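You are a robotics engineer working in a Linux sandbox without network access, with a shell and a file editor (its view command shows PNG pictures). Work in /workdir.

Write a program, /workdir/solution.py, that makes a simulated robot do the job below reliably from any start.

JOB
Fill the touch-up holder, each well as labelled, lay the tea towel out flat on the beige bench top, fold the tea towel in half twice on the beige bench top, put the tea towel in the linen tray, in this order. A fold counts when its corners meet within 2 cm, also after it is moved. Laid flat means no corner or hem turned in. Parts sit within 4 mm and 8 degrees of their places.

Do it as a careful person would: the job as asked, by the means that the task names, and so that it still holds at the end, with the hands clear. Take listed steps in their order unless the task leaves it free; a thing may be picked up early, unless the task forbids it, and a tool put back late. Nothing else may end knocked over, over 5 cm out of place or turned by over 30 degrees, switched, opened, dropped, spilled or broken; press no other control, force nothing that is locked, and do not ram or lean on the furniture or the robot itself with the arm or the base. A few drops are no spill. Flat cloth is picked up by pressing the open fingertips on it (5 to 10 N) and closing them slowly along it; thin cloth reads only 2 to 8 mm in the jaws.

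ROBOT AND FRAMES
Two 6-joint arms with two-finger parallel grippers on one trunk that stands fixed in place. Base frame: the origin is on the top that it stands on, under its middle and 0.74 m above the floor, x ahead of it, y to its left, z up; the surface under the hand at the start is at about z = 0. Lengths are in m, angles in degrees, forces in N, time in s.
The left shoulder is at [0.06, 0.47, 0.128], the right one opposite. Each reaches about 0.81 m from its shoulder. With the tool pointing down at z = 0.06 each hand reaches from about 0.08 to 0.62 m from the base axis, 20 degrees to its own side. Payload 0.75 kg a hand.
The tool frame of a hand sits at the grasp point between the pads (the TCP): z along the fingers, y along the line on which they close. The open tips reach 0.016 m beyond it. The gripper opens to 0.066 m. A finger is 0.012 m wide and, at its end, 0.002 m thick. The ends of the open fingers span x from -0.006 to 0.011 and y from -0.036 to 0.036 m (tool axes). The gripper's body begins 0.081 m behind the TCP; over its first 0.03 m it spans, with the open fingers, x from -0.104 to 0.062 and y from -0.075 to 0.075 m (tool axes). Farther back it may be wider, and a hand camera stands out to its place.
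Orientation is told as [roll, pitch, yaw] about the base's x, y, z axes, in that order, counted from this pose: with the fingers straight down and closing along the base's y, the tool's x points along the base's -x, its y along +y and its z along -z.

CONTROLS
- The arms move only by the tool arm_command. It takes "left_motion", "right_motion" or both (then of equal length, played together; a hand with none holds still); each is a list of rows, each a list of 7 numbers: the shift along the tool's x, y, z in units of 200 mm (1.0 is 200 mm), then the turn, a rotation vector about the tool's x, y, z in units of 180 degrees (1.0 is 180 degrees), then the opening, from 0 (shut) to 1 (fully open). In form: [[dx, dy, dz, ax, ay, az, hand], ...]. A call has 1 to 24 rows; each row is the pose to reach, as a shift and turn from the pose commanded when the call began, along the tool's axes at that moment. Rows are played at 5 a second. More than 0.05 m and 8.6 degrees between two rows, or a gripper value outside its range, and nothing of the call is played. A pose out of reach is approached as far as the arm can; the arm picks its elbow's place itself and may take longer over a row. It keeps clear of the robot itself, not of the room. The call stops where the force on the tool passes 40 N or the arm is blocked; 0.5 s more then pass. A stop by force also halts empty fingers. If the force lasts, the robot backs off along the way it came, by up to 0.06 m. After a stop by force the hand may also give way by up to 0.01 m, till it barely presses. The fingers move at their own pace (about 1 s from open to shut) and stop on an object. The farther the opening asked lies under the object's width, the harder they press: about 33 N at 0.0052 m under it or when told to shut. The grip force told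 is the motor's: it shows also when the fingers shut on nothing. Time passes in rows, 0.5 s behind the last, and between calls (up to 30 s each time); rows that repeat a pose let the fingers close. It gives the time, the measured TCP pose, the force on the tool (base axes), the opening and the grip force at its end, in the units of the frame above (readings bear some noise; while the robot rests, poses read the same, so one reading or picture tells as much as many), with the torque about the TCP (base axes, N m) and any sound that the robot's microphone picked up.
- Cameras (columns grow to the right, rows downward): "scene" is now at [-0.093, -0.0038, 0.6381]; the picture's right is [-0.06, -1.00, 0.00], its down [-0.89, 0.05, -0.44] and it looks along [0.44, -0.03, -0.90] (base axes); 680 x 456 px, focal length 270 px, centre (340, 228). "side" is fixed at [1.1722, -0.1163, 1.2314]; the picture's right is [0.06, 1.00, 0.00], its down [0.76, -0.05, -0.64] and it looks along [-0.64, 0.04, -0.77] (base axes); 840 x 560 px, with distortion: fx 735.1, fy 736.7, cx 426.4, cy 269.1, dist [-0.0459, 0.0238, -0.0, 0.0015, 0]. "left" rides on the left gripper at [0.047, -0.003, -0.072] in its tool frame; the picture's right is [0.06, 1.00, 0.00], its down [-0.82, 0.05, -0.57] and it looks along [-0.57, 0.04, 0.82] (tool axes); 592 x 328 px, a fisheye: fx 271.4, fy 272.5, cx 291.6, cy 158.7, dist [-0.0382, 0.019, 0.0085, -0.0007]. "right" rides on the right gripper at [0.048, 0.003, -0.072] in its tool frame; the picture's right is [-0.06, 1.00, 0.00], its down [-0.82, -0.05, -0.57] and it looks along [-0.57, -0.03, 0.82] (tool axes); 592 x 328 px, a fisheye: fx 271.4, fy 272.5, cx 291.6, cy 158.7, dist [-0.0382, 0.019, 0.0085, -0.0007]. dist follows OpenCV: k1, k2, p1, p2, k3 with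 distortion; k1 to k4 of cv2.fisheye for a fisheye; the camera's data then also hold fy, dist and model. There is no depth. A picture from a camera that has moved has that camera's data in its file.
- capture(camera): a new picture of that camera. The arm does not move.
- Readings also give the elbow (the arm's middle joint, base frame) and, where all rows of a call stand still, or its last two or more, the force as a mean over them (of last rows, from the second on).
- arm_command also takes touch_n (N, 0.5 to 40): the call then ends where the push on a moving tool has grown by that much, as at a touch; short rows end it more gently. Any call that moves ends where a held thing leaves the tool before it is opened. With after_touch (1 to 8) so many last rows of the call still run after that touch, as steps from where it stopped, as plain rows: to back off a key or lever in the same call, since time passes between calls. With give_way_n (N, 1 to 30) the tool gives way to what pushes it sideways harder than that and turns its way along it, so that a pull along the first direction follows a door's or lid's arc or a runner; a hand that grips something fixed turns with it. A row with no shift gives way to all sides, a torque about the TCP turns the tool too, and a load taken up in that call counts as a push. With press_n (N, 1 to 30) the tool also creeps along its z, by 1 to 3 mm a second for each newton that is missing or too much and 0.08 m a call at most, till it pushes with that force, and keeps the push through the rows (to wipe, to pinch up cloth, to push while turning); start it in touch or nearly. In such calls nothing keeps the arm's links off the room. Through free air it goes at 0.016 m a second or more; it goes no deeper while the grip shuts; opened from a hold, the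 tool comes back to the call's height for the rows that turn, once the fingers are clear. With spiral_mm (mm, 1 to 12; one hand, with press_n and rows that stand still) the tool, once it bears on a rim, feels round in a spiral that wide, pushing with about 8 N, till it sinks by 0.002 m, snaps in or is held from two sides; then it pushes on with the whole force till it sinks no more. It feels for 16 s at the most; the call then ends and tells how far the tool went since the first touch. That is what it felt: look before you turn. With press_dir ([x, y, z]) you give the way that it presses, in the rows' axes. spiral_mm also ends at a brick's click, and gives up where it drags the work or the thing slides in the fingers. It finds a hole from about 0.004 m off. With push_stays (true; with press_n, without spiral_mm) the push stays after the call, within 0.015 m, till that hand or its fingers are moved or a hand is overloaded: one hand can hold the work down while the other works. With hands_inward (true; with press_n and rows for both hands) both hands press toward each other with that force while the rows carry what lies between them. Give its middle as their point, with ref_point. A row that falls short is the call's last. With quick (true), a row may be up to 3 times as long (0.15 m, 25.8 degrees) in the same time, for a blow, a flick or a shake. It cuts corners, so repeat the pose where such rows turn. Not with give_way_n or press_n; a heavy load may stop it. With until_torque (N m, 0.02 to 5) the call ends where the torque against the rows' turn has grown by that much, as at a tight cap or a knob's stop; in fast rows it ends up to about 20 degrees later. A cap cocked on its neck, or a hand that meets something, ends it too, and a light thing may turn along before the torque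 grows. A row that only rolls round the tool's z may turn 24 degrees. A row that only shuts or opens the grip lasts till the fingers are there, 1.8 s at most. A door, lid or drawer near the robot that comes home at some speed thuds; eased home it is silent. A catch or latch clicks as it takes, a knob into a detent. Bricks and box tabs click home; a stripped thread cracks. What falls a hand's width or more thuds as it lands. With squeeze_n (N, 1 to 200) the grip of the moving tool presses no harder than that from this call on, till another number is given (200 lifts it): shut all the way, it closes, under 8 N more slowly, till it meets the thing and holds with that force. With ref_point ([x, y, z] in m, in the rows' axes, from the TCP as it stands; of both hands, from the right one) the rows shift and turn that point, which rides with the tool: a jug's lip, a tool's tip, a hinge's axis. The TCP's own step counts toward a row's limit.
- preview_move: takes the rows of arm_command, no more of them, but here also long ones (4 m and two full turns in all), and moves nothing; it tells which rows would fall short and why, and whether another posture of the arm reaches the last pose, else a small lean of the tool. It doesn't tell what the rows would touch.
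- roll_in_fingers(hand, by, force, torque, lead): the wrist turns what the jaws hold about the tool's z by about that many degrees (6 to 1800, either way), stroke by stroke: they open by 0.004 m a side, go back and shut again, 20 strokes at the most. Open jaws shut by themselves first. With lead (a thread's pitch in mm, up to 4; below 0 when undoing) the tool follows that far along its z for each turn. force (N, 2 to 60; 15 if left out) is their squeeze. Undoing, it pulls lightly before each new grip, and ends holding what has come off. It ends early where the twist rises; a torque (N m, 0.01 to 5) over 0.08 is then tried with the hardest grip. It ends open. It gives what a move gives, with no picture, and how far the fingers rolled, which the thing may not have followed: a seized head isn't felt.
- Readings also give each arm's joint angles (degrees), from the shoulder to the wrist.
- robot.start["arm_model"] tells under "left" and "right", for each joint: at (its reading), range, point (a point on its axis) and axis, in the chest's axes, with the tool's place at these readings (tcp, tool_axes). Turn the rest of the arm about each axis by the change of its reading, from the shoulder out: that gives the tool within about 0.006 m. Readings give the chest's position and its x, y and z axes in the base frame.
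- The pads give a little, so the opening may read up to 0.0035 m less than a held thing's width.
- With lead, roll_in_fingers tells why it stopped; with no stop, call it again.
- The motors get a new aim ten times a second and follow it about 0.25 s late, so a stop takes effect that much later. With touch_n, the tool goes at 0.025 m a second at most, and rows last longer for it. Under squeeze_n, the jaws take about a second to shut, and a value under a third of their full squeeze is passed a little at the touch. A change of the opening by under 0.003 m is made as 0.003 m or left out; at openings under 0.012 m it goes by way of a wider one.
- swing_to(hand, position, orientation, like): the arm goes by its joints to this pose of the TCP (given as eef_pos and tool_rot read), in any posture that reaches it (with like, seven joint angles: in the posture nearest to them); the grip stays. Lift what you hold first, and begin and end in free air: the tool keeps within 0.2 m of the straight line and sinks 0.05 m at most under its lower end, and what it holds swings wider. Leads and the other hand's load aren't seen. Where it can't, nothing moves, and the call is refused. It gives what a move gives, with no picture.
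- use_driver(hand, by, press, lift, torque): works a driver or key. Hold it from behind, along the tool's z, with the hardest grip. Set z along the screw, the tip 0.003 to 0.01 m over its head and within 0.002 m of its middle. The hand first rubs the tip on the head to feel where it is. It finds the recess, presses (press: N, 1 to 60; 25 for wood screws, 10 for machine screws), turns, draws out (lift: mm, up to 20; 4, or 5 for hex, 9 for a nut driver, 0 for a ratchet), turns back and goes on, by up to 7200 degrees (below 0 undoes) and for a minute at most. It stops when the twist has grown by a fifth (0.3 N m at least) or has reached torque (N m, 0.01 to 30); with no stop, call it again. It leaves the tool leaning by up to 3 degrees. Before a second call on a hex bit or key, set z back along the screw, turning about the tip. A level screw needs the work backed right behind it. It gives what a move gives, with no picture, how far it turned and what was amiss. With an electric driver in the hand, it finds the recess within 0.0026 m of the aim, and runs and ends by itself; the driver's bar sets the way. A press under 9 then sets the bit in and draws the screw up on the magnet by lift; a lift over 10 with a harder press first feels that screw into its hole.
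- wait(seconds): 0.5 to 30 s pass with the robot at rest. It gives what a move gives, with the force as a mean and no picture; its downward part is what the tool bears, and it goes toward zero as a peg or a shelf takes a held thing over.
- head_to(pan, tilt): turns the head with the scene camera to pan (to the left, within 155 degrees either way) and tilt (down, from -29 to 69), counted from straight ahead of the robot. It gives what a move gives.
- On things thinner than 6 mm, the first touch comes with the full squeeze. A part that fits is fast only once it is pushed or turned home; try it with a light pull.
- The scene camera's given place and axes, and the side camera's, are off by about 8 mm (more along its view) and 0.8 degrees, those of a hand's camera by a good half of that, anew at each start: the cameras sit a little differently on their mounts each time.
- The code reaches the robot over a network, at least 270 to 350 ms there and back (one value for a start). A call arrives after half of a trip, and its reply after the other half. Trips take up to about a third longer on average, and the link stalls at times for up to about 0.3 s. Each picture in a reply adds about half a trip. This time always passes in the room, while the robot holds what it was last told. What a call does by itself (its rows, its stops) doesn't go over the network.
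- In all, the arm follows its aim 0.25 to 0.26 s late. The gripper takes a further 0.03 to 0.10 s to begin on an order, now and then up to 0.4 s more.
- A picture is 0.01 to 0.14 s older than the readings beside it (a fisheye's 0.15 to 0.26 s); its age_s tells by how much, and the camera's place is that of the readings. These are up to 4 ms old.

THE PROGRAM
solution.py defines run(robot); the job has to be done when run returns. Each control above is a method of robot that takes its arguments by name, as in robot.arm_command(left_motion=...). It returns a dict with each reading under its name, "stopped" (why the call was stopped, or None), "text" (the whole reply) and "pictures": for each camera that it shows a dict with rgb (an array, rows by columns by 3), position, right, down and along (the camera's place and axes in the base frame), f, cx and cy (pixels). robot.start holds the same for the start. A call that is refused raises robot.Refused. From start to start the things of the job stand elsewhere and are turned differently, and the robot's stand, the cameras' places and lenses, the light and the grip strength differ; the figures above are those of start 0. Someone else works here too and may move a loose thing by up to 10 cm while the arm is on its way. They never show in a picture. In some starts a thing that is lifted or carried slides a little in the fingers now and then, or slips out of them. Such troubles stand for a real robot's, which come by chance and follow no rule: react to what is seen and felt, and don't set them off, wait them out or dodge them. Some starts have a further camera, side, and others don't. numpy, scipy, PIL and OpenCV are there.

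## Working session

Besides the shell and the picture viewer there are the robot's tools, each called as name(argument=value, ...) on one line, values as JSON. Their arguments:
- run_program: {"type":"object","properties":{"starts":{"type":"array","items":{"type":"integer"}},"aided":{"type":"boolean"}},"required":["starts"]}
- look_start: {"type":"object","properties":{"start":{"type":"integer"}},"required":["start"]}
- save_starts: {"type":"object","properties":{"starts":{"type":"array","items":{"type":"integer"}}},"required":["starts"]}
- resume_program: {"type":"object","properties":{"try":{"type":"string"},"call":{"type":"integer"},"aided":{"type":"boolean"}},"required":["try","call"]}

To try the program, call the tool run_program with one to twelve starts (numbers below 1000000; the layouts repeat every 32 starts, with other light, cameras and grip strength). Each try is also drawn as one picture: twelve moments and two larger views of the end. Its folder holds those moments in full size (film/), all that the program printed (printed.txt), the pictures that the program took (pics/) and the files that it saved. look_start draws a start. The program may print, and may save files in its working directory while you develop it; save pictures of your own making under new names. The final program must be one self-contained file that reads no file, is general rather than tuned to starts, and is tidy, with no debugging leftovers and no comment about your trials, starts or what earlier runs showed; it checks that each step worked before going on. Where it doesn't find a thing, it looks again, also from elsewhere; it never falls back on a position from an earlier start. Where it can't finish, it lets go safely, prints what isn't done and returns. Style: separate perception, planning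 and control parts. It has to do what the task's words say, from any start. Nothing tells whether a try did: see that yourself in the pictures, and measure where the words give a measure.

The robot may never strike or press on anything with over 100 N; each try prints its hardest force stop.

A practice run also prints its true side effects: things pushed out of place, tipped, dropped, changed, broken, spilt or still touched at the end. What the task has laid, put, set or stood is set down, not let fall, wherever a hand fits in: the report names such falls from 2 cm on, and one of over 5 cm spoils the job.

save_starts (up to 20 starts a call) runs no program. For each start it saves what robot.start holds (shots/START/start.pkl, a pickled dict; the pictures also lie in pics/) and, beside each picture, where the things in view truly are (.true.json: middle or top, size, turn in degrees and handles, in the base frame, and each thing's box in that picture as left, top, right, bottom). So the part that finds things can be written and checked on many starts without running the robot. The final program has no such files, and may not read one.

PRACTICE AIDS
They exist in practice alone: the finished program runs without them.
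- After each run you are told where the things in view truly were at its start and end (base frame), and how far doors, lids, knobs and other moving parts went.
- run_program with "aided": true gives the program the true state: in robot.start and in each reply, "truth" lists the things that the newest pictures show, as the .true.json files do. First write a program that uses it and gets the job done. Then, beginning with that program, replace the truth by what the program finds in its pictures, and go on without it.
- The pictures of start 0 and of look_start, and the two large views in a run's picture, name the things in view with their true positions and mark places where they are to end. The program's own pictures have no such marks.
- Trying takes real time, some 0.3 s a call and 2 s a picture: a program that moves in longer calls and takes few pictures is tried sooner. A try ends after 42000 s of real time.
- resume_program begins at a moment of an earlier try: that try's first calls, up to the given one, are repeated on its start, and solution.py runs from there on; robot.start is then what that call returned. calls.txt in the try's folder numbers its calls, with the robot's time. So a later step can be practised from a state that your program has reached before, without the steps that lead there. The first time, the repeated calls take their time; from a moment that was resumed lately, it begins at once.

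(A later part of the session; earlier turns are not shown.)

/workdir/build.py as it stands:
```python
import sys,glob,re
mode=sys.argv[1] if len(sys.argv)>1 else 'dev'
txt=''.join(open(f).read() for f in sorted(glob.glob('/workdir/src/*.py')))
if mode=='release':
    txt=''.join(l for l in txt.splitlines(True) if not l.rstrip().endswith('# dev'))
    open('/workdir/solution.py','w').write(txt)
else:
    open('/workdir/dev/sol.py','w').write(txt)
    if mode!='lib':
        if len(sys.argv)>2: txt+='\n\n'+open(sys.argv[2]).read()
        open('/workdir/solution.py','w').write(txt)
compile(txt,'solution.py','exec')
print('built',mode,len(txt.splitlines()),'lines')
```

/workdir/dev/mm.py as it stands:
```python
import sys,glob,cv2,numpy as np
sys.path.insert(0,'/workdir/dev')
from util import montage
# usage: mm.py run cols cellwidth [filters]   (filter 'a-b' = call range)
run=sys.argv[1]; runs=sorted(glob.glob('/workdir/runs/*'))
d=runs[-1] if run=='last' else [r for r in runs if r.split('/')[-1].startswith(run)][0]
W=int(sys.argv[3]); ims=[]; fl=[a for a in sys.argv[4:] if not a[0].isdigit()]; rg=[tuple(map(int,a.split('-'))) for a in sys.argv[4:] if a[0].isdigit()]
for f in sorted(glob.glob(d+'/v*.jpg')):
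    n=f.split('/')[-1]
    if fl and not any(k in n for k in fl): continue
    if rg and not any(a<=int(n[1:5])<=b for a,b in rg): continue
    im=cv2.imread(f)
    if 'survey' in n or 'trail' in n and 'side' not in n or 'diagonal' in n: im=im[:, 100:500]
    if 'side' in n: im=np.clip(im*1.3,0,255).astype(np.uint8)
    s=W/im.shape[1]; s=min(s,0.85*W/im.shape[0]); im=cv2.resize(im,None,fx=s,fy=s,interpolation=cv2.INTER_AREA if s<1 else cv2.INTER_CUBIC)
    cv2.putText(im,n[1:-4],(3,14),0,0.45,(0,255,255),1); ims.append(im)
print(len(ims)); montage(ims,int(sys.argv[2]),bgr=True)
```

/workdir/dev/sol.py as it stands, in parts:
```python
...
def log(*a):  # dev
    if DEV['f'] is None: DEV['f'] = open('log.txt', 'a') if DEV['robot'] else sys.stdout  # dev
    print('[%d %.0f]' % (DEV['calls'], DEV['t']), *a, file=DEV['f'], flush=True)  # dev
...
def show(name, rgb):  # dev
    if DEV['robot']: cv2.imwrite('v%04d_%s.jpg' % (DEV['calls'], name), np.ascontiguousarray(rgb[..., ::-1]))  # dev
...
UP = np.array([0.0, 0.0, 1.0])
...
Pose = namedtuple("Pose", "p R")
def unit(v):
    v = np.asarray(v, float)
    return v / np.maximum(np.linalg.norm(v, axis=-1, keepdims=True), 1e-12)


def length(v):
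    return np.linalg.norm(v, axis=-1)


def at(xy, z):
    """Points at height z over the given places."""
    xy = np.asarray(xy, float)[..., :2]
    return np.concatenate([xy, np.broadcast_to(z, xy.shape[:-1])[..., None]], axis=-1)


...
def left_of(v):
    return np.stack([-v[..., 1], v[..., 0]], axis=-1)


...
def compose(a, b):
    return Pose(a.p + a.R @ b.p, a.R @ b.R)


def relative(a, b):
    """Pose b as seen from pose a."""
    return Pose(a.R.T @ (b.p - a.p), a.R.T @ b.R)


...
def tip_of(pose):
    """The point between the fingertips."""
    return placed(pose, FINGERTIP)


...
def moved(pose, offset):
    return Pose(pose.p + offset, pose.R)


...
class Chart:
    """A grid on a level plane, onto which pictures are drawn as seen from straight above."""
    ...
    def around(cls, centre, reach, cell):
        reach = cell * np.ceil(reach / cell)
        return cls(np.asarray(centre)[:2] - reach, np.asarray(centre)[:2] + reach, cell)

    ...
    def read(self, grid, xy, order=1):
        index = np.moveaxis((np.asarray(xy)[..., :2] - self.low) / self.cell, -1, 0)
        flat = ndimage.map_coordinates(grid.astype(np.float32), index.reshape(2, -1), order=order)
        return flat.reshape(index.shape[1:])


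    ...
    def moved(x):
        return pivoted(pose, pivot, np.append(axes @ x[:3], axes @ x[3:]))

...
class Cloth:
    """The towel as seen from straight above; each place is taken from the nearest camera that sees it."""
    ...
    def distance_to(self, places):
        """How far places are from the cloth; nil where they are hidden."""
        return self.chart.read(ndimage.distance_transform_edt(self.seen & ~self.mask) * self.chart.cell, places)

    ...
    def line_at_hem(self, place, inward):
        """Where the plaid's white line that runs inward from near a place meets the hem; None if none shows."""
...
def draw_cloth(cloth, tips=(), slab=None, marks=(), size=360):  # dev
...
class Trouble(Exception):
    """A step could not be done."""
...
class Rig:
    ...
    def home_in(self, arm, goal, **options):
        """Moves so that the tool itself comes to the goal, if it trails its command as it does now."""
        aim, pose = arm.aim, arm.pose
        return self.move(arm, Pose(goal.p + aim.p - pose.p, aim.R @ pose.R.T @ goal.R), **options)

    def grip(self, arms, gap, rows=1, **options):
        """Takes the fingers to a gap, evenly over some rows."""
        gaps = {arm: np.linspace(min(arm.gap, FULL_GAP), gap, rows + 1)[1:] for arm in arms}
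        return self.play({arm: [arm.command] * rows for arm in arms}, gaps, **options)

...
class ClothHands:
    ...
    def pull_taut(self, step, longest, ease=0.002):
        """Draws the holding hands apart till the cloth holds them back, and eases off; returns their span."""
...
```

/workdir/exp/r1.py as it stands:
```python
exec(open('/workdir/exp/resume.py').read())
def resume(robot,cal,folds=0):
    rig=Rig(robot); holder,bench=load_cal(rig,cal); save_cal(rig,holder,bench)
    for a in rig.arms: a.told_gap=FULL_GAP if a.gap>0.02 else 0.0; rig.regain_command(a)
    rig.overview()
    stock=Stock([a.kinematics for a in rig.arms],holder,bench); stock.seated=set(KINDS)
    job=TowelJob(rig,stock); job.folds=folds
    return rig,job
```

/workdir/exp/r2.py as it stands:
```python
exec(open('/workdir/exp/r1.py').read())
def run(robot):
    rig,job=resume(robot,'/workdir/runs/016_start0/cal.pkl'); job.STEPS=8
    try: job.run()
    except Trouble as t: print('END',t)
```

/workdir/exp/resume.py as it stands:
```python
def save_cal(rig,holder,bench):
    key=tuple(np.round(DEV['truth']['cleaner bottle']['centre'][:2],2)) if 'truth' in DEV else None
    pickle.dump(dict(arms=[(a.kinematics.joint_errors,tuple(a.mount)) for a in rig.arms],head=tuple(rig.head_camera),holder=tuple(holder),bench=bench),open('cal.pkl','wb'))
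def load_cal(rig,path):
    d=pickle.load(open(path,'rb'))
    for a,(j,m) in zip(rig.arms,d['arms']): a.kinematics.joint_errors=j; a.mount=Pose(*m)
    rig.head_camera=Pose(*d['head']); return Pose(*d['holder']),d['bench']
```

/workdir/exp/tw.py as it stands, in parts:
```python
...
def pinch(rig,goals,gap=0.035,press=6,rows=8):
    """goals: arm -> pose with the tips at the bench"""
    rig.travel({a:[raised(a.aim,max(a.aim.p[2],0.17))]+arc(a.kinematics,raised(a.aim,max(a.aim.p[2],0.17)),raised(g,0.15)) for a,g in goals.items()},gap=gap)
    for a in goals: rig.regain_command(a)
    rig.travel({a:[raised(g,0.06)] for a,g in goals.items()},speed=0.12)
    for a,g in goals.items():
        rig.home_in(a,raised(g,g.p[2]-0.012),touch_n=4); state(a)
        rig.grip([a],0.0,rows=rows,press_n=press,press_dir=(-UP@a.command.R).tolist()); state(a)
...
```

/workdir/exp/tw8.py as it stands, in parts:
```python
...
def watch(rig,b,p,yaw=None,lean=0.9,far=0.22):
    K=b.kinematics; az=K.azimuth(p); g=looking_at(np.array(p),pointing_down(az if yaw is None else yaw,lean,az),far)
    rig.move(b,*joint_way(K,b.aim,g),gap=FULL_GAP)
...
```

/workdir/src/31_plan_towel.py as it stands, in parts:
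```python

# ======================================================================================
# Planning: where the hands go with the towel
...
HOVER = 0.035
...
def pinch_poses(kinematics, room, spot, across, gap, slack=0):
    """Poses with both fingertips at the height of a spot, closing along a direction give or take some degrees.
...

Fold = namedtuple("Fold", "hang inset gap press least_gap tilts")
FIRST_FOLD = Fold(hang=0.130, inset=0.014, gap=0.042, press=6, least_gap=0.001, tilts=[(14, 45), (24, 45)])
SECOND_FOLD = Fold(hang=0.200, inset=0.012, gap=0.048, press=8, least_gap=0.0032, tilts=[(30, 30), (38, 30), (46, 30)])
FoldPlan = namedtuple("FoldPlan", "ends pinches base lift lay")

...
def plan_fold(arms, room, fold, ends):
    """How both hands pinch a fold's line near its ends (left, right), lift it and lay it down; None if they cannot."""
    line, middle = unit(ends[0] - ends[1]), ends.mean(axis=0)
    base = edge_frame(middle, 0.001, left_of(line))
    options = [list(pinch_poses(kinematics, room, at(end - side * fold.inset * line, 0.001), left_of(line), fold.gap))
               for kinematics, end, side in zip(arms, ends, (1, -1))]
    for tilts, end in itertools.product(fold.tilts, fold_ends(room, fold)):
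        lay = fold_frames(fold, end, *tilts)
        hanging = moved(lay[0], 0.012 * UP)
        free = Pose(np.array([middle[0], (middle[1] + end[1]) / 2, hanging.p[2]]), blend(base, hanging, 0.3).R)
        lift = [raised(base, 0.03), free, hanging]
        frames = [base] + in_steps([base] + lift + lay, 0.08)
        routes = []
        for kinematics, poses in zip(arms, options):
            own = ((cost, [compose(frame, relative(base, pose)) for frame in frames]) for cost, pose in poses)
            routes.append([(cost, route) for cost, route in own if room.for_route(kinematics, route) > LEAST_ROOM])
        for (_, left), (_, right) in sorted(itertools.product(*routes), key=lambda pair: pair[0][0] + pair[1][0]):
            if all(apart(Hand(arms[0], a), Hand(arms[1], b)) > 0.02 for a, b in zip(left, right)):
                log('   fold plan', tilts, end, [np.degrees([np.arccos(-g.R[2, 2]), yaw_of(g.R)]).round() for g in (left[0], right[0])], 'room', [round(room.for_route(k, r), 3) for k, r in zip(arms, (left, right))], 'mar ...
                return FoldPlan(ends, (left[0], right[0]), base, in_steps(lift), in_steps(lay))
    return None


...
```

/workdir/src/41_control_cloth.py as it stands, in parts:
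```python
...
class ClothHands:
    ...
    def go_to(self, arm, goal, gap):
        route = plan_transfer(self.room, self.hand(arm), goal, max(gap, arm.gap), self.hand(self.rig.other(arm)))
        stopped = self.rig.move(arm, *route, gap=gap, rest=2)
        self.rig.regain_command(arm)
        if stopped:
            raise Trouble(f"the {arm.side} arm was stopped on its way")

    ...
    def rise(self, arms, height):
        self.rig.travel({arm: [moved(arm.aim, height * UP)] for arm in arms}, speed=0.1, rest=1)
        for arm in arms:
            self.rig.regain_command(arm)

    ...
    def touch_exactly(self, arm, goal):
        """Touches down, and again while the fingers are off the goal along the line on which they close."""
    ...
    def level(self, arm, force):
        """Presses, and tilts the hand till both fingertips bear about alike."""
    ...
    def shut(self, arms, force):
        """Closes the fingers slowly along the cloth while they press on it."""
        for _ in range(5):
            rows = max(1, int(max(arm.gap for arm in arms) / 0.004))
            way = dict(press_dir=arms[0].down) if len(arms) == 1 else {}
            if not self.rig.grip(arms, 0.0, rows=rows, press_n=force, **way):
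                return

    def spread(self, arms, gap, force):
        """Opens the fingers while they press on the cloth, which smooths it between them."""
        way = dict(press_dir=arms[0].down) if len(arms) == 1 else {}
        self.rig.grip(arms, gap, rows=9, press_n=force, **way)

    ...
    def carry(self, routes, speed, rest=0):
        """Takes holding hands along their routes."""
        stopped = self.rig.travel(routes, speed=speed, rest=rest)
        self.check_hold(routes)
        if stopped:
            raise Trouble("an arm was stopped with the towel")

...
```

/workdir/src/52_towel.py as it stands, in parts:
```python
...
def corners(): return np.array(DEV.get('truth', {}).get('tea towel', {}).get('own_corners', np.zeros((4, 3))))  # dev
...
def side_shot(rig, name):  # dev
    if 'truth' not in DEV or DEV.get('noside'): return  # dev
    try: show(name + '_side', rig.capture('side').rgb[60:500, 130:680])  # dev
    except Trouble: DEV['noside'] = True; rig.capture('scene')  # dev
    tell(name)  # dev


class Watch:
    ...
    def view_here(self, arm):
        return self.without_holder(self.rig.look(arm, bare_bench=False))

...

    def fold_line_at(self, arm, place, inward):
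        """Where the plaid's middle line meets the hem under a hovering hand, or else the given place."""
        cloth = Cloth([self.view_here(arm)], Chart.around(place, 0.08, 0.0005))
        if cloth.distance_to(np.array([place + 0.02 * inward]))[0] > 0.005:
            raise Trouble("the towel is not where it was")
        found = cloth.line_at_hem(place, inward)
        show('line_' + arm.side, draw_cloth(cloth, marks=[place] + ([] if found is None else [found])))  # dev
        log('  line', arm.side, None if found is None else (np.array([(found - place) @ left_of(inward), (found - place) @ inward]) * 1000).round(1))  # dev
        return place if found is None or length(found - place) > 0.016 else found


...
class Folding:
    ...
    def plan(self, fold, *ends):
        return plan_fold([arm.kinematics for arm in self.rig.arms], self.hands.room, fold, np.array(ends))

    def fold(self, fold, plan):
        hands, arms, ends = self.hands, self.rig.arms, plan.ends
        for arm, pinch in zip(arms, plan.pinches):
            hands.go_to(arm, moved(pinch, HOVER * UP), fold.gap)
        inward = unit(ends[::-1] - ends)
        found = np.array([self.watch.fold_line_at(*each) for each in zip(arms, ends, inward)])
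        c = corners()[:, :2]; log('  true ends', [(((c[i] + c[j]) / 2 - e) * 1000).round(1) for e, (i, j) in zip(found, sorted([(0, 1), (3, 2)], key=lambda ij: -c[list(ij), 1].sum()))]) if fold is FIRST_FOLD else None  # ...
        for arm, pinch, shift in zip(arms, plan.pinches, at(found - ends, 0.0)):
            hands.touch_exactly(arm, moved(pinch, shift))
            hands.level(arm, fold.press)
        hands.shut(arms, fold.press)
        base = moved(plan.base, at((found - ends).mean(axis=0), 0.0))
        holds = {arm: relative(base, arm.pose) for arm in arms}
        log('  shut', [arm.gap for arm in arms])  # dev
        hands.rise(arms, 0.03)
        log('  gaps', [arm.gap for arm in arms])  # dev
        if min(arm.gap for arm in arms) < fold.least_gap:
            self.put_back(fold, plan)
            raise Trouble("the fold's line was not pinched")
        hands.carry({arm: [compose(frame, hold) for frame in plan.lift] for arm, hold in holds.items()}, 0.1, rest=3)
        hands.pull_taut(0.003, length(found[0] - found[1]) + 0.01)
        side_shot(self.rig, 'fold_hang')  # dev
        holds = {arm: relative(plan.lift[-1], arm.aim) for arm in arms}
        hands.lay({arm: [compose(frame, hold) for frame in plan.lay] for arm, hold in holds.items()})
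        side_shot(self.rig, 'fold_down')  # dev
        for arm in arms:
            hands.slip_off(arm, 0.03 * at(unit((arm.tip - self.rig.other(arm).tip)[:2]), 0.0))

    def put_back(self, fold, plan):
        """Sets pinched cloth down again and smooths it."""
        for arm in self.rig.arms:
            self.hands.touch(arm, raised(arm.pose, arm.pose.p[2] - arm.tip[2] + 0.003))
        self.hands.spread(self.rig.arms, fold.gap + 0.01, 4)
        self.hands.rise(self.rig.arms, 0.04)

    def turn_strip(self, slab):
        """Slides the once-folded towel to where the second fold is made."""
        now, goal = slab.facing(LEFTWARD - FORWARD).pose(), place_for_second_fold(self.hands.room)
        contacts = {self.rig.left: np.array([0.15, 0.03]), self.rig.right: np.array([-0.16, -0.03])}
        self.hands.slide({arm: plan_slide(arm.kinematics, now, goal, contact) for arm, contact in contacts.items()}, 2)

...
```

View /workdir/tmp/a.png

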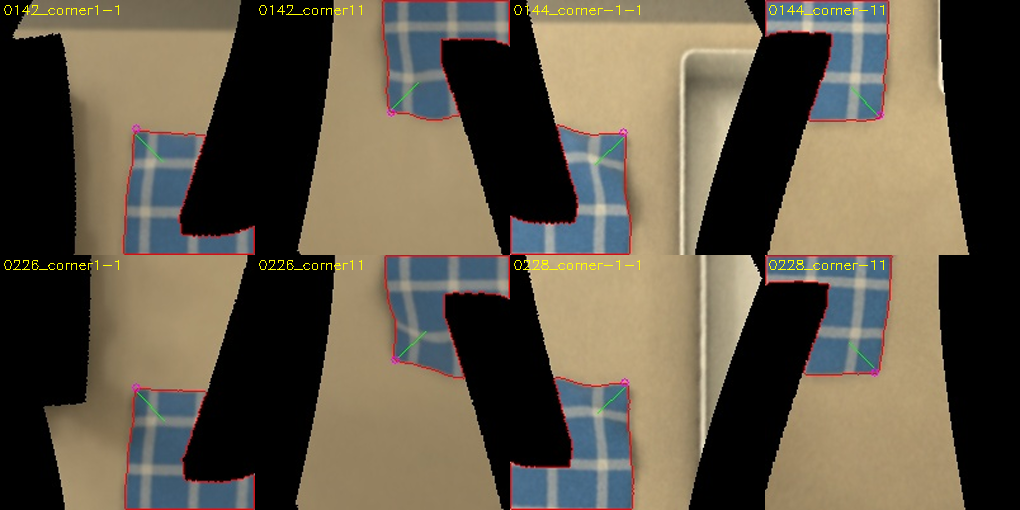

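```bash
cd /workdir && python3 - <<'E'
import re
p='src/52_towel.py'; s=open(p).read()
a=s.index('    def fold_line_at(self'); b=s.index('# ======',a)
s=s[:a]+'''    def fold_line_at(self, arm, place, inward, plaid_offset):
        """A fold line's end under a hovering hand, by the plaid's white line that runs a little beside it."""
        cloth = Cloth([self.view_here(arm)], Chart.around(place, 0.08, 0.0005))
        if cloth.distance_to(np.array([place + 0.02 * inward]))[0] > 0.005:
            raise Trouble("the towel is not where it was")
        found, aside = cloth.line_at_hem(place, inward), left_of(inward)
        show('line_' + arm.side, draw_cloth(cloth, marks=[place] + ([] if found is None else [found])))  # dev
        log('  line', arm.side, None if found is None else (np.array([(found - place) @ left_of(inward), (found - place) @ inward]) * 1000).round(1))  # dev
        if found is None or length(found - place) > 0.02:
            return place
        return found + np.clip((place - found) @ aside, -plaid_offset, plaid_offset) * aside


'''+s[b:]
a=s.index('    def fold(self, fold, plan):'); b=s.index('        hands.carry({arm: [compose(frame, hold) for frame in plan.lift]')
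s=s[:a]+'''    def pinch_end(self, arm, fold, plan):
        """Pinches all layers at one end of the fold's line; returns where that end lies."""
        hands, index = self.hands, self.rig.arms.index(arm)
        end, pose = plan.ends[index], plan.pinches[index]
        for gap, press in fold.pinches:
            hands.go_to(arm, moved(pose, HOVER * UP), gap)
            found = self.watch.fold_line_at(arm, end, unit(plan.ends[1 - index] - end), fold.plaid_offset)
            c = corners()[:, :2]; log('  true end', min([(((c[i] + c[j]) / 2 - found) * 1000).round(1) for i, j in [(0, 1), (3, 2), (0, 3), (1, 2)]], key=length))  # dev
            hands.touch_exactly(arm, moved(pose, at(found - end, 0.0)))
            hands.level(arm, press)
            hands.shut([arm], press)
            log('  SHUT', arm.side, gap, press, 'gap', arm.gap)  # dev
            if fold.least_gap < arm.gap < 0.01:
                return found
            hands.spread([arm], gap, 4)
            hands.rise([arm], HOVER)
        raise Trouble("the fold's line was not pinched")

    def fold(self, fold, plan):
        hands, arms = self.hands, self.rig.arms
        found = np.array([self.pinch_end(arm, fold, plan) for arm in arms])
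        base = moved(plan.base, at((found - plan.ends).mean(axis=0), 0.0))
        holds = {arm: relative(base, arm.pose) for arm in arms}
        hands.rise(arms, 0.03)
        log('  gaps', [arm.gap for arm in arms])  # dev
        if min(arm.gap for arm in arms) < fold.least_gap:
            self.put_back(fold)
            raise Trouble("the fold's line slipped out of the fingers")
'''+s[b:]
s=s.replace('def put_back(self, fold, plan):','def put_back(self, fold):').replace('self.hands.spread(self.rig.arms, fold.gap + 0.01, 4)','self.hands.spread(self.rig.arms, fold.pinches[-1][0], 4)')
open(p,'w').write(s)
p='src/31_plan_towel.py'; s=open(p).read()
a=s.index('Fold = namedtuple'); b=s.index('FoldPlan =')
s=s[:a]+'''Fold = namedtuple("Fold", "hang inset plaid_offset pinches least_gap tilts")
FIRST_FOLD = Fold(hang=0.130, inset=0.016, plaid_offset=0.0045, pinches=[(0.046, 7), (0.052, 8), (0.058, 9)],
                  least_gap=0.001, tilts=[(14, 45), (24, 45)])
SECOND_FOLD = Fold(hang=0.200, inset=0.012, plaid_offset=0.002, pinches=[(0.048, 8), (0.054, 9), (0.058, 10)],
                   least_gap=0.0032, tilts=[(30, 30), (38, 30), (46, 30)])
'''+s[b:]
s=s.replace('''    options = [list(pinch_poses(kinematics, room, at(end - side * fold.inset * line, 0.001), left_of(line), fold.gap))
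               for kinematics, end, side in zip(arms, ends, (1, -1))]''','''    spots = at(ends + fold.inset * np.array([-line, line]), 0.001)
    options = [list(pinch_poses(kinematics, room, spot, left_of(line), fold.pinches[-1][0]))
               for kinematics, spot in zip(arms, spots)]''')
open(p,'w').write(s)
p='src/41_control_cloth.py'; s=open(p).read()
s=s.replace('''        for _ in range(5):
            rows = max(1, int(max(arm.gap for arm in arms) / 0.004))
            way = dict(press_dir=arms[0].down) if len(arms) == 1 else {}
            if not self.rig.grip(arms, 0.0, rows=rows, press_n=force, **way):
                return
''','''        for _ in range(5):
            rows = max(1, int(max(arm.gap for arm in arms) / 0.004))
            way = dict(press_dir=arms[0].down) if len(arms) == 1 else {}
            stopped = self.rig.grip(arms, 0.0, rows=rows, press_n=force, **way)
            if not stopped and max(arm.gap for arm in arms) < 0.01:
                return
''')
open(p,'w').write(s)
E
python3 build.py dev exp/r2.py
```

```text
built dev 2908 lines
```

resume_program(try="runs/031_start0", call=371, aided=true)

```text
start 0: the program ran to its end; ended at 1508 s after 385 calls; force stops 0; side effects: none; picture: runs/058_start0/film.png
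truly, at the start (base frame, m): cleaner bottle middle [0.035, 0.133, 0.053], turned -175.0 degrees; swab tube middle [0.122, 0.154, 0.043], turned -133.0 degrees; cavity paint pot middle [0.221, 0.215, 0.03], turned 92.0 degrees; primer pot middle [0.304, 0.379, 0.03], turned -76.0 degrees; thinner bottle middle [0.389, 0.181, 0.04], turned 47.0 degrees; polish jar middle [0.181, 0.385, 0.028], turned 116.0 degrees; grease pot middle [0.268, 0.461, 0.028], turned -78.0 degrees; brush tube middle [0.024, 0.278, 0.043], turned 170.0 degrees; sanding paste pot middle [0.326, 0.313, 0.028], turned -26.0 degrees; tea towel middle [0.434, -0.061, 0.021], its own corners [[0.446, -0.108, 0.002], [0.314, -0.132, 0.01], [0.495, 0.01, 0.03], [0.559, -0.116, 0.001]], 22% lying open; beige bench top top [0.26, -0.02, 0.0], turned 90.0 degrees; tray top [0.41, -0.415, 0.004], turned 90.0 degrees; touch-up holder middle [0.475, 0.32, 0.016], turned 90.0 degrees; linen tray middle [0.41, -0.415, 0.015], turned 90.0 degrees
truly, at the end (base frame, m): cleaner bottle middle [0.403, 0.261, 0.059], turned -161.0 degrees; swab tube middle [0.402, 0.322, 0.049], turned -78.0 degrees; cavity paint pot middle [0.402, 0.383, 0.036], turned 136.0 degrees; primer pot middle [0.464, 0.262, 0.036], turned -83.0 degrees; thinner bottle middle [0.463, 0.321, 0.046], turned 38.0 degrees; polish jar middle [0.465, 0.382, 0.034], turned 139.0 degrees; grease pot middle [0.525, 0.261, 0.034], turned -100.0 degrees; brush tube middle [0.526, 0.321, 0.049], turned -106.0 degrees; sanding paste pot middle [0.526, 0.382, 0.034], turned -5.0 degrees; tea towel middle [0.29, -0.129, 0.014], its own corners [[0.218, -0.264, 0.009], [0.256, -0.21, 0.005], [0.231, 0.046, 0.001], [0.294, -0.001, 0.001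]], 38% lying open; beige bench top top [0.26, -0.02, 0.0], turned 90.0 degrees; tray top [0.41, -0.415, 0.004], turned 90.0 degrees; linen tray middle [0.41, -0.415, 0.015], turned 90.0 degrees; touch-up holder middle [0.469, 0.322, 0.016], turned 90.0 degrees; steel parts dish middle [0.12, 0.81, 0.191], turned 90.0 degrees
END the towel is not laid flat and folded
```

```bash
cd /workdir; cat > dev/L.sh <<'E'
#!/bin/bash
# usage: L.sh [run prefix] [width]
cd /workdir; d=$(ls -d runs/${1:-}* | tail -1); echo $d; grep -v "stopped in row 1 \|   lay \|  tray \[\|holder\|  corner \|  tip " $d/log.txt | sed 's/np.float64//g; s/array//g' | cut -c1-${2:-230}; tail -3 $d/printed.txt | cut -c1-300
E
chmod +x dev/L.sh; dev/L.sh
```

```text
runs/058_start0
[4 690] STEP folds 0 TRUE [[160, -235, 1], [444, -228, 4], [447, 193, 1], [159, 196, 2]] 01 284 32 288 03 431 12 421 02 515 13 511 open 1.0 top 0.012
[4 690]   head size [438. 304.] shortfall 18 area 0.130 [ 0.302 -0.021] lane -0.038
[8 698] inspect TRUE [[160, -235, 1], [444, -228, 4], [447, 193, 1], [159, 196, 2]] 01 284 32 288 03 431 12 421 02 515 13 511 open 1.0 top 0.012
[8 698]   short [ 7. 15. 15. 14.] angles [ 96. 112. 112. 109.]
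[8 698]    fold plan (14, 45) [ 0.21   -0.0378] [([  0., -90.]), ([ 0., 90.])] room [(0.024), (0.024)] margin [(0.62), (0.53)]
[10 701]   line left [ 6.5 -4.5]
[10 701]   true end [-1.5 -3.4]
[12 705]    touch left miss 1.0 [ 1.  -1.4 -0.8]
[15 710]    level left 0.75/1.06/12 -0.07/-0.88/6 -0.06/-0.08/10 at [ 0.3066  0.1792 -0.0001]
[16 729]   SHUT left 0.046 7 gap 0.0027
[18 731]   line right [-8.7 -5.7]
[18 731]   true end [-1.9  6.8]
[20 735]    touch right miss -0.5 [0.5 0.1 1.8]
[21 736]    level right 0.01/-0.19/12 at [ 0.3053 -0.2196  0.0026]
[22 743]   SHUT right 0.046 7 gap 0.0027
[25 747]   gaps [0.0027, 0.0025]
[30 756]    pull [0.403 0.408 0.411] [0.7 2.3 5. ] 0.0027 0.0025
[31 756] fold_hang TRUE [[448, -256, 23], [456, -250, 29], [456, 173, 23], [437, 174, 17]] 01 12 32 20 03 430 12 423 02 429 13 425 open 0.1 top 0.169
[42 771] fold_down TRUE [[337, -253, 6], [336, -248, 9], [341, 177, 3], [343, 179, 1]] 01 6 32 3 03 432 12 425 02 430 13 427 open 0.51 top 0.026
[49 790] STEP folds 1 TRUE [[337, -253, 6], [335, -248, 9], [341, 176, 3], [342, 178, 1]] 01 6 32 3 03 431 12 424 02 429 13 426 open 0.52 top 0.011
[49 790]   head size [443. 155.] shortfall 11 area 0.067 [ 0.2653 -0.0412] lane -0.038
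[68 832] STEP folds 1 TRUE [[534, 25, 5], [529, 25, 7], [109, 79, 3], [107, 83, 1]] 01 5 32 5 03 431 12 423 02 428 13 426 open 0.51 top 0.01
[68 832]   head size [450. 153.] shortfall 11 area 0.065 [ 0.3062 -0.0185] lane -0.038
[70 837] strip TRUE [[534, 25, 5], [529, 25, 7], [109, 79, 3], [107, 83, 1]] 01 5 32 5 03 431 12 423 02 428 13 426 open 0.51 top 0.01
[70 837]   size [444. 150.] shortfall 9 turn -7.2 [ 0.3077 -0.0185]
[70 837]    fold plan (30, 30) [ 0.178 -0.01 ] [([ 25., -97.]), ([30., 83.])] room [(0.021), (0.03)] margin [(0.2), (0.06)]
[72 843]   line left [-0.4 -2.5]
[72 843]   true end [ 3.1 -4.5]
[74 847]    touch left miss 0.4 [ 0.1 -2.5  0.8]
[76 850]    level left 0.41/1.11/4 0.43/-0.13/11 at [0.3171 0.0427 0.0018]
[77 858]   SHUT left 0.048 8 gap 0.0029
[82 865]   line left [-0. -4.]
[82 865]   true end [2.9 5.5]
[84 868]    touch left miss 2.6 [ 2.3 -2.4  7. ]
[87 873]    touch left miss 4.6 [ 3.9 -5.9  9. ]
[90 878]    touch left miss -2.8 [-3.2 -3.1  9.3]
[92 881]    level left 1.94/1.36/5 0.38/-0.15/11 at [0.3133 0.0435 0.0021]
[93 886]   SHUT left 0.054 9 gap 0.004
[95 889] TROUBLE the towel is not where it was
[96 889] trouble TRUE [[506, 49, 6], [490, 51, 7], [145, 104, 3], [143, 107, 1]] 01 16 32 4 03 368 12 349 02 365 13 352 open 0.44 top 0.046
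[102 902] STEP folds 1 TRUE [[510, 47, 6], [494, 49, 8], [125, 100, 3], [122, 103, 1]] 01 16 32 5 03 392 12 373 02 389 13 376 open 0.48 top 0.028
[102 902]   head size [438. 162.] shortfall 21 area 0.062 [ 0.3026 -0.0067] lane -0.038
[104 908] strip TRUE [[510, 47, 6], [494, 49, 8], [125, 100, 3], [122, 103, 1]] 01 16 32 5 03 392 12 373 02 389 13 376 open 0.48 top 0.028
[104 908]   size [432. 159.] shortfall 24 turn -8.5 [ 0.3059 -0.0067]
[106 912] STEP folds 0 TRUE [[510, 47, 6], [494, 49, 8], [125, 100, 3], [122, 103, 1]] 01 16 32 5 03 392 12 373 02 389 13 376 open 0.48 top 0.028
[106 912]   head size [438. 162.] shortfall 21 area 0.062 [ 0.3026 -0.0067] lane -0.038
[106 912]   hems []
[108 918]    tight transfer 0.006
[114 936]   TAKE right Pinch(inset=0.024, gap=0.038, press=6) gap 0.0 lean 10
[114 936]    tight transfer -0.017
[116 939]    tight transfer 0.010
[121 953]    stopped: stopped in row 3 (right hand): the held thing left the tool; the commanded pose is now the measured one
[122 954]   TAKE right Pinch(inset=0.032, gap=0.05, press=7) gap 0.0 lean 10
[122 954]    tight transfer -0.015
[124 957]    tight transfer 0.017
[130 979]   TAKE right Pinch(inset=0.042, gap=0.064, press=8) gap 0.0043 lean 10
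[132 984]   hang 0.341 true 0.352 [0.2535 0.016  0.5193]
[133 984] hang TRUE [[297, 83, 167], [320, 47, 172], [229, 28, 458], [253, 45, 459]] 01 43 32 29 03 298 12 301 02 304 13 295 open 0.09 top 0.545
[137 993] trail TRUE [[347, 73, 13], [318, 26, 1], [213, -252, 1], [232, -236, 1]] 01 57 32 25 03 330 12 297 02 352 13 276 open 0.29 top 0.086
[145 1012]   TAKE left Pinch(inset=0.024, gap=0.038, press=6) gap 0.0024 lean 0
[155 1027]    pull [0.346 0.354 0.363 0.373 0.381 0.391 0.4   0.407] [13.3 15.1 16.  15.8 18.  17.7 19.4 22.1] 0.0022 0.0043
[156 1027] taut TRUE [[365, 190, 347], [365, 63, 118], [351, -184, 258], [372, -165, 278]] 01 262 32 35 03 362 12 284 02 385 13 279 open 0.18 top 0.353
[162 1043]   hang 0.405 true 0.377 [ 0.2535 -0.091   0.514 ]
[163 1043] hang TRUE [[254, -55, 514], [265, -60, 331], [332, -167, 138], [215, -65, 193]] 01 183 32 165 03 324 12 231 02 400 13 147 open 0.11 top 0.548
[167 1051] trail TRUE [[253, 219, 143], [222, 67, 11], [359, -157, 22], [237, -44, 3]] 01 204 32 167 03 298 12 263 02 409 13 112 open 0.35 top 0.143
[175 1068]   TAKE right Pinch(inset=0.024, gap=0.038, press=6) gap 0.0024 lean 0
[186 1084]    pull [0.379 0.383 0.394 0.405 0.415 0.425 0.434 0.442 0.449] [11.4 17.1 16.7 15.  15.4 14.9 15.6 18.2 20.7] 0.0022 0.0024
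[187 1084] taut TRUE [[368, 206, 344], [363, 75, 110], [361, -299, 219], [362, -188, 212]] 01 268 32 111 03 416 12 390 02 520 13 282 open 0.16 top 0.345
[198 1107] diagonal TRUE [[167, 214, 65], [348, 116, 1], [206, -283, 1], [223, -163, 3]] 01 216 32 121 03 386 12 424 02 503 13 306 open 0.64 top 0.065
[198 1107] [('corner 2 off [-115.   61.] z 1', (0.426)), ('corner 2 off [-7. -1.] z 1', (0.483)), ('corner 1 off [-17.  15.] z 1', (0.181))]
[198 1107] TROUBLE the towel's third corner does not show
[199 1107] trouble TRUE [[167, 214, 65], [348, 116, 1], [206, -283, 1], [223, -163, 3]] 01 216 32 121 03 386 12 424 02 503 13 306 open 0.64 top 0.065
[203 1116] STEP folds 0 TRUE [[171, 226, 12], [348, 116, 1], [206, -283, 1], [223, -163, 3]] 01 209 32 121 03 393 12 424 02 510 13 306 open 0.66 top 0.032
[203 1116]   head size [474. 240.] shortfall 89 area 0.084 [ 0.184 -0.031] lane -0.038
[203 1116]   hems [((0.02), 1, 'corner 1 off [-5. 11.] z 1', 'corner 2 off [-7. -1.] z 1'), ((0.044), -1, 'corner 0 off [-4. -2.] z 12', 'corner 2 off [-115.   61.] z 1')]
[211 1131]    level left 0.02/-1.25/5 0.39/-0.70/7 0.69/-0.12/8 at [ 0.3168  0.1013 -0.0008]
[214 1138]   TAKE left Pinch(inset=0.035, gap=0.05, press=6) gap 0.0027 lean 0
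[223 1153]    level right 0.36/1.25/15 -0.37/-0.10/1 -0.16/1.10/10 -0.86/-0.37/9 at [ 0.2137 -0.2433  0.002 ]
[226 1165]   TAKE right Pinch(inset=0.035, gap=0.05, press=6) gap 0.0025 lean 0
[231 1175]    stopped: stopped in row 2 (right hand): the held thing left the tool; the commanded pose is now the measured one
[231 1175] TROUBLE the towel slipped out of the fingers
[232 1175] trouble TRUE [[120, 240, 95], [148, 149, 301], [172, 122, 1], [159, 117, 7]] 01 227 32 15 03 156 12 302 02 160 13 296 open 0.16 top 0.334
[240 1191] STEP folds 0 TRUE [[184, 180, 19], [215, 167, 35], [170, 125, 1], [160, 116, 1]] 01 37 32 13 03 71 12 70 02 60 13 82 open 0.21 top 0.072
[240 1191]   head size [214. 179.] shortfall 57 area 0.028 [0.179  0.1195] lane -0.038
[240 1191]   hems []
[248 1219]   TAKE left Pinch(inset=0.024, gap=0.038, press=6) gap 0.0 lean 0
[256 1239]   TAKE left Pinch(inset=0.032, gap=0.05, press=7) gap 0.0 lean 0
[258 1242]    tight transfer 0.014
[269 1274]   TAKE left Pinch(inset=0.042, gap=0.064, press=8) gap 0.0126 lean 0
[271 1280]   hang 0.415 true 0.401 [ 0.2544 -0.0928  0.5148]
[272 1280] hang TRUE [[226, -105, 466], [251, -88, 412], [316, -76, 115], [247, -160, 175]] 01 62 32 124 03 297 12 304 02 364 13 248 open 0.09 top 0.53
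[276 1288] trail TRUE [[206, 243, 101], [221, 200, 94], [274, 14, 1], [154, 37, 1]] 01 46 32 122 03 235 12 215 02 259 13 199 open 0.3 top 0.174
[276 1288]    tight transfer 0.012
[284 1308]   TAKE right Pinch(inset=0.024, gap=0.038, press=6) gap 0.0019 lean 5
[297 1327]    pull [0.203 0.214 0.223 0.233 0.242 0.252 0.261 0.273 0.282 0.291 0.298] [16.4 15.8 16.8 16.5 17.  17.8 18.  16.4 17.1 18.6 21.7] 0.0034 0.0018
[298 1327] taut TRUE [[323, 132, 275], [328, 91, 285], [355, -191, 178], [364, -188, 210]] 01 42 32 33 03 329 12 303 02 339 13 291 open 0.16 top 0.357
[304 1343]   hang 0.485 true 0.393 [0.2549 0.0141 0.518 ]
[305 1343] hang TRUE [[199, 36, 135], [258, -13, 127], [308, 18, 399], [311, 16, 439]] 01 77 32 40 03 325 12 278 02 286 13 318 open 0.11 top 0.538
[308 1349] trail TRUE [[172, -52, 4], [266, -74, 1], [263, -279, 54], [280, -283, 89]] 01 97 32 39 03 269 12 212 02 250 13 227 open 0.22 top 0.206
[316 1367]   TAKE left Pinch(inset=0.024, gap=0.038, press=6) gap 0.0027 lean 0
[327 1384]    pull [0.331 0.341 0.351 0.362 0.372 0.382 0.392 0.398 0.404] [15.8 16.2 15.7 15.2 15.  15.5 15.  18.8 23. ] 0.0027 0.0018
[328 1384] taut TRUE [[374, 173, 274], [369, 149, 153], [361, -253, 176], [366, -221, 204]] 01 123 32 43 03 400 12 403 02 437 13 374 open 0.12 top 0.343
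[334 1399]   hang 0.352 true 0.393 [ 0.253  -0.0879  0.5146]
[335 1399] hang TRUE [[245, -95, 480], [202, -81, 381], [307, -95, 122], [227, -98, 173]] 01 109 32 95 03 308 12 280 02 363 13 210 open 0.1 top 0.543
[339 1408] trail TRUE [[244, 202, 16], [250, 92, 1], [293, -165, 1], [232, -126, 23]] 01 111 32 76 03 328 12 261 02 371 13 220 open 0.33 top 0.083
[347 1427]   TAKE right Pinch(inset=0.024, gap=0.038, press=6) gap 0.0024 lean 0
[353 1437]    pull [0.375 0.38  0.388 0.394] [10.1 15.2 17.7 21.6] 0.0027 0.0024
[354 1437] taut TRUE [[374, 160, 263], [373, 138, 145], [376, -276, 179], [342, -239, 223]] 01 120 32 67 03 402 12 415 02 444 13 386 open 0.12 top 0.339
[357 1445] TROUBLE no two opposite corners of the towel were found
[358 1445] trouble TRUE [[313, -209, 6], [381, -221, 1], [370, -281, 183], [320, -271, 237]] 01 69 32 74 03 239 12 192 02 199 13 249 open 0.12 top 0.344
[363 1457] STEP folds 0 TRUE [[314, -214, 2], [381, -221, 1], [362, -294, 1], [279, -216, 1]] 01 67 32 114 03 35 12 75 02 93 13 102 open 0.16 top 0.078
[363 1457]   head size [219. 151.] shortfall 59 area 0.022 [ 0.393 -0.23 ] lane -0.039
[363 1457]   hems []
[371 1477]   TAKE right Pinch(inset=0.024, gap=0.038, press=6) gap 0.0018 lean 0
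[373 1482]   hang 0.435 true 0.426 [0.2561 0.0131 0.5182]
[374 1482] hang TRUE [[272, -32, 415], [232, -49, 442], [252, 19, 92], [301, -10, 93]] 01 51 32 57 03 324 12 357 02 328 13 358 open 0.12 top 0.54
[377 1489] trail TRUE [[195, -285, 38], [236, -204, 50], [231, 46, 1], [294, -1, 1]] 01 92 32 79 03 303 12 255 02 335 13 217 open 0.37 top 0.158
[379 1494] TROUBLE the towel's corner is not where it was
[380 1494] trouble TRUE [[195, -283, 38], [236, -204, 50], [231, 46, 1], [294, -1, 1]] 01 90 32 79 03 301 12 255 02 333 13 217 open 0.37 top 0.158
END the towel is not laid flat and folded
```

```bash
cd /workdir; python3 dev/mm.py 058 4 340 40-106
```

```text
10
```

View /workdir/tmp/a.png

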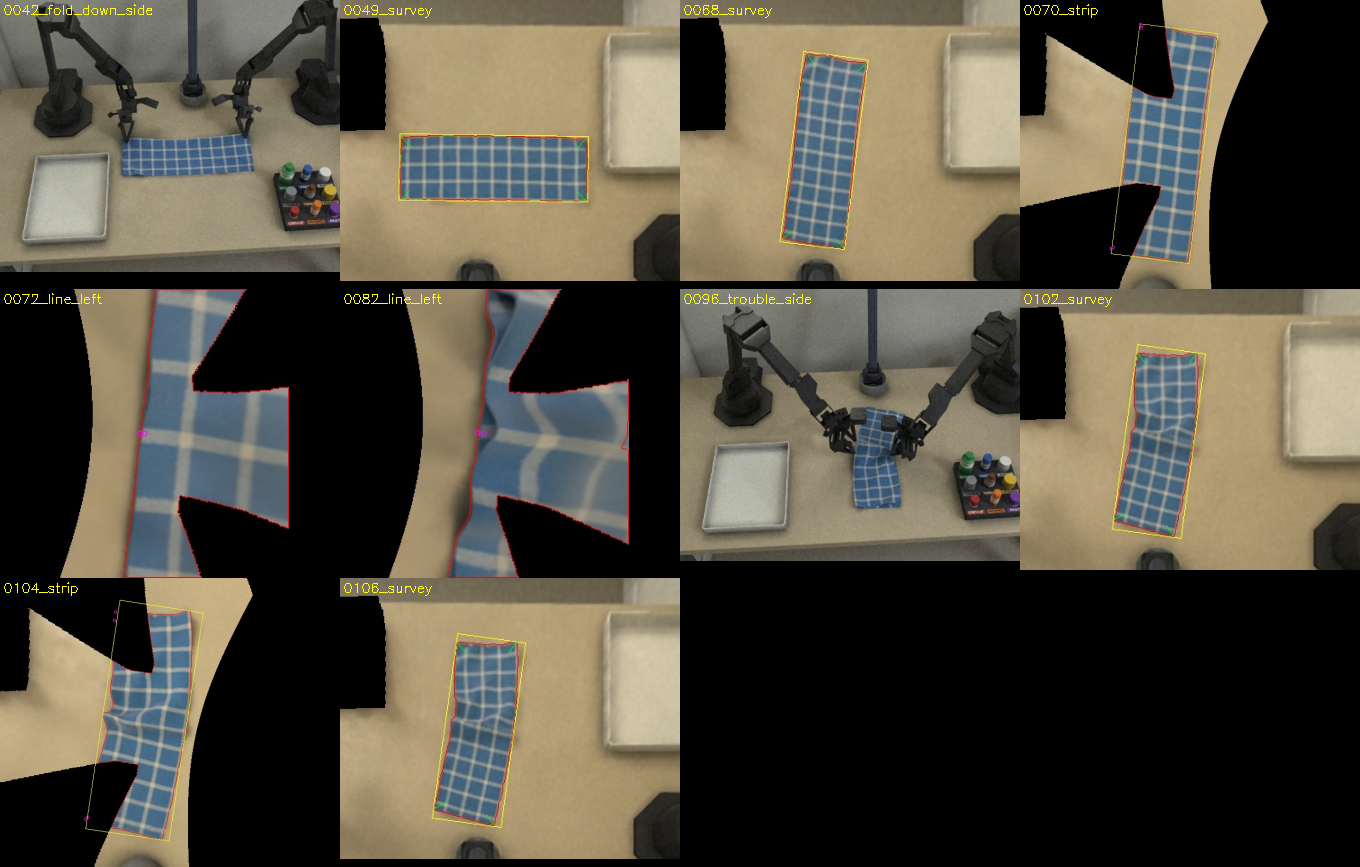

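```bash
cd /workdir && python3 - <<'E'
p='src/52_towel.py'; s=open(p).read()
a=s.index('    def pinch_end(self'); b=s.index('        hands.carry({arm: [compose(frame, hold) for frame in plan.lift]')
s=s[:a]+'''    def pinch_end(self, arm, fold, plan):
        """Pinches all layers at one end of the fold's line and raises them a little; returns the pose of the pinch."""
        hands, index = self.hands, self.rig.arms.index(arm)
        end, pose = plan.ends[index], plan.pinches[index]
        for gap, press in fold.pinches:
            hands.go_to(arm, moved(pose, fold.hover * UP), gap)
            found = self.watch.fold_line_at(arm, end, unit(plan.ends[1 - index] - end), fold.plaid_offset)
            c = corners()[:, :2]; log('  true end', min([(((c[i] + c[j]) / 2 - found) * 1000).round(1) for i, j in [(0, 1), (3, 2), (0, 3), (1, 2)]], key=length))  # dev
            hands.touch_exactly(arm, moved(pose, at(found - end, 0.0)))
            hands.level(arm, press)
            hands.shut([arm], press)
            pinched = arm.pose
            g0 = arm.gap  # dev
            if arm.gap > fold.least_gap and fold.rise:
                hands.rise([arm], 0.03)
                self.rig.home_in(arm, moved(pinched, fold.rise * UP), speed=0.05)
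            log('  SHUT', arm.side, gap, press, 'gap', g0, arm.gap, arm.tip); side_shot(self.rig, 'pinched')  # dev
            if arm.gap > fold.least_gap:
                return pinched
            hands.spread([arm], gap, 4)
            hands.rise([arm], HOVER)
        raise Trouble("the fold's line was not pinched")

    def fold(self, fold, plan):
        hands, arms = self.hands, self.rig.arms
        pinched = {arm: self.pinch_end(arm, fold, plan) for arm in (self.rig.right, self.rig.left)}
        found = np.array([tip_of(pinched[arm]) for arm in arms])
        base = Pose(at(found[:, :2].mean(axis=0), plan.base.p[2]), plan.base.R)
        holds = {arm: relative(base, pose) for arm, pose in pinched.items()}
'''+s[b:]
s=s.replace("hands.pull_taut(0.003, length(found[0] - found[1]) + 0.01)","hands.pull_taut(0.003, length(plan.ends[0] - plan.ends[1]) + 0.01)")
a=s.index('    def put_back(self'); b=s.index('    def turn_strip')
s=s[:a]+s[b:]
s=s.replace('''        if cloth.distance_to(np.array([place + 0.02 * inward]))[0] > 0.005:
            raise Trouble("the towel is not where it was")
        found, aside = cloth.line_at_hem(place, inward), left_of(inward)
        show('line_' + arm.side, draw_cloth(cloth, marks=[place] + ([] if found is None else [found])))  # dev
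''','''        found, aside = cloth.line_at_hem(place, inward), left_of(inward)
        show('line_' + arm.side, draw_cloth(cloth, marks=[place] + ([] if found is None else [found])))  # dev
        if cloth.distance_to(np.array([place + 0.035 * inward]))[0] > 0.005:
            raise Trouble("the towel is not where it was")
''').replace("if found is None or length(found - place) > 0.02:","if found is None or abs((found - place) @ aside) > 0.016:")
open(p,'w').write(s)
p='src/31_plan_towel.py'; s=open(p).read()
s=s.replace('"hang inset plaid_offset pinches least_gap tilts"','"hang inset plaid_offset pinches least_gap tilts rise hover"').replace("tilts=[(14, 45), (24, 45)])","tilts=[(14, 45), (24, 45)], rise=0.012, hover=0.035)").replace("(46, 30)])","(46, 30)], rise=0.02, hover=0.05)")
open(p,'w').write(s)
E
cat > exp/f2.py <<'E'
exec(open('/workdir/exp/r1.py').read())
import fcntl
def variant():
    with open('/workdir/tmp/queue.txt','r+') as f:
        fcntl.flock(f,fcntl.LOCK_EX); lines=f.read().splitlines(); f.seek(0); f.truncate(); f.write('\n'.join(lines[1:])+'\n')
    v=eval('dict(%s)'%lines[0]); log('VARIANT',lines[0]); return v
def run(robot):
    global SECOND_FOLD
    rig,job=resume(robot,'/workdir/runs/016_start0/cal.pkl',1); V=variant(); job.STEPS=V.pop('steps',1)
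    SECOND_FOLD=SECOND_FOLD._replace(**V)
    try: job.run()
    except Trouble as t: print('END',t)
    side_shot(rig,'end')
E
python3 build.py dev exp/f2.py; printf 'rise=0.025,least_gap=0.001\nrise=0.0,least_gap=0.001\n' > tmp/queue.txt; grep -n "^ *43[5-9]\|^ *44[01]" runs/058_start0/calls.txt | cut -c1-120
```

```text
built dev 2910 lines
435:435 821.5 s swing_to
436:436 822.7 s swing_to
437:437 827.1 s arm_command
438:438 831.9 s arm_command
439:439 832.3 s capture
440:440 837.2 s arm_command
441:441 837.6 s capture
```

resume_program(try="runs/058_start0", call=438, aided=true)

```text
start 0: the program ran to its end; ended at 937 s after 55 calls; force stops 0; side effects: none; picture: runs/059_start0/film.png
truly, at the start (base frame, m): cleaner bottle middle [0.035, 0.133, 0.053], turned -175.0 degrees; swab tube middle [0.122, 0.154, 0.043], turned -133.0 degrees; cavity paint pot middle [0.221, 0.215, 0.03], turned 92.0 degrees; primer pot middle [0.304, 0.379, 0.03], turned -76.0 degrees; thinner bottle middle [0.389, 0.181, 0.04], turned 47.0 degrees; polish jar middle [0.181, 0.385, 0.028], turned 116.0 degrees; grease pot middle [0.268, 0.461, 0.028], turned -78.0 degrees; brush tube middle [0.024, 0.278, 0.043], turned 170.0 degrees; sanding paste pot middle [0.326, 0.313, 0.028], turned -26.0 degrees; tea towel middle [0.434, -0.061, 0.021], its own corners [[0.446, -0.108, 0.002], [0.314, -0.132, 0.01], [0.495, 0.01, 0.03], [0.559, -0.116, 0.001]], 22% lying open; beige bench top top [0.26, -0.02, 0.0], turned 90.0 degrees; tray top [0.41, -0.415, 0.004], turned 90.0 degrees; touch-up holder middle [0.475, 0.32, 0.016], turned 90.0 degrees; linen tray middle [0.41, -0.415, 0.015], turned 90.0 degrees
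truly, at the end (base frame, m): cleaner bottle middle [0.403, 0.261, 0.059], turned -161.0 degrees; swab tube middle [0.402, 0.322, 0.049], turned -78.0 degrees; cavity paint pot middle [0.402, 0.383, 0.036], turned 136.0 degrees; primer pot middle [0.464, 0.262, 0.036], turned -83.0 degrees; thinner bottle middle [0.463, 0.321, 0.046], turned 38.0 degrees; polish jar middle [0.465, 0.382, 0.034], turned 139.0 degrees; grease pot middle [0.525, 0.261, 0.034], turned -100.0 degrees; brush tube middle [0.526, 0.321, 0.049], turned -106.0 degrees; sanding paste pot middle [0.526, 0.382, 0.034], turned -5.0 degrees; tea towel middle [0.267, -0.009, 0.004], its own corners [[0.372, 0.062, 0.008], [0.358, 0.06, 0.01], [0.363, 0.054, 0.001], [0.375, 0.055, 0.004]], 26% lying open; beige bench top top [0.26, -0.02, 0.0], turned 90.0 degrees; tray top [0.41, -0.415, 0.004], turned 90.0 degrees; linen tray middle [0.41, -0.415, 0.015], turned 90.0 degrees; touch-up holder middle [0.469, 0.322, 0.016], turned 90.0 degrees; steel parts dish middle [0.12, 0.81, 0.191], turned 90.0 degrees
END the towel is not in the tray
```

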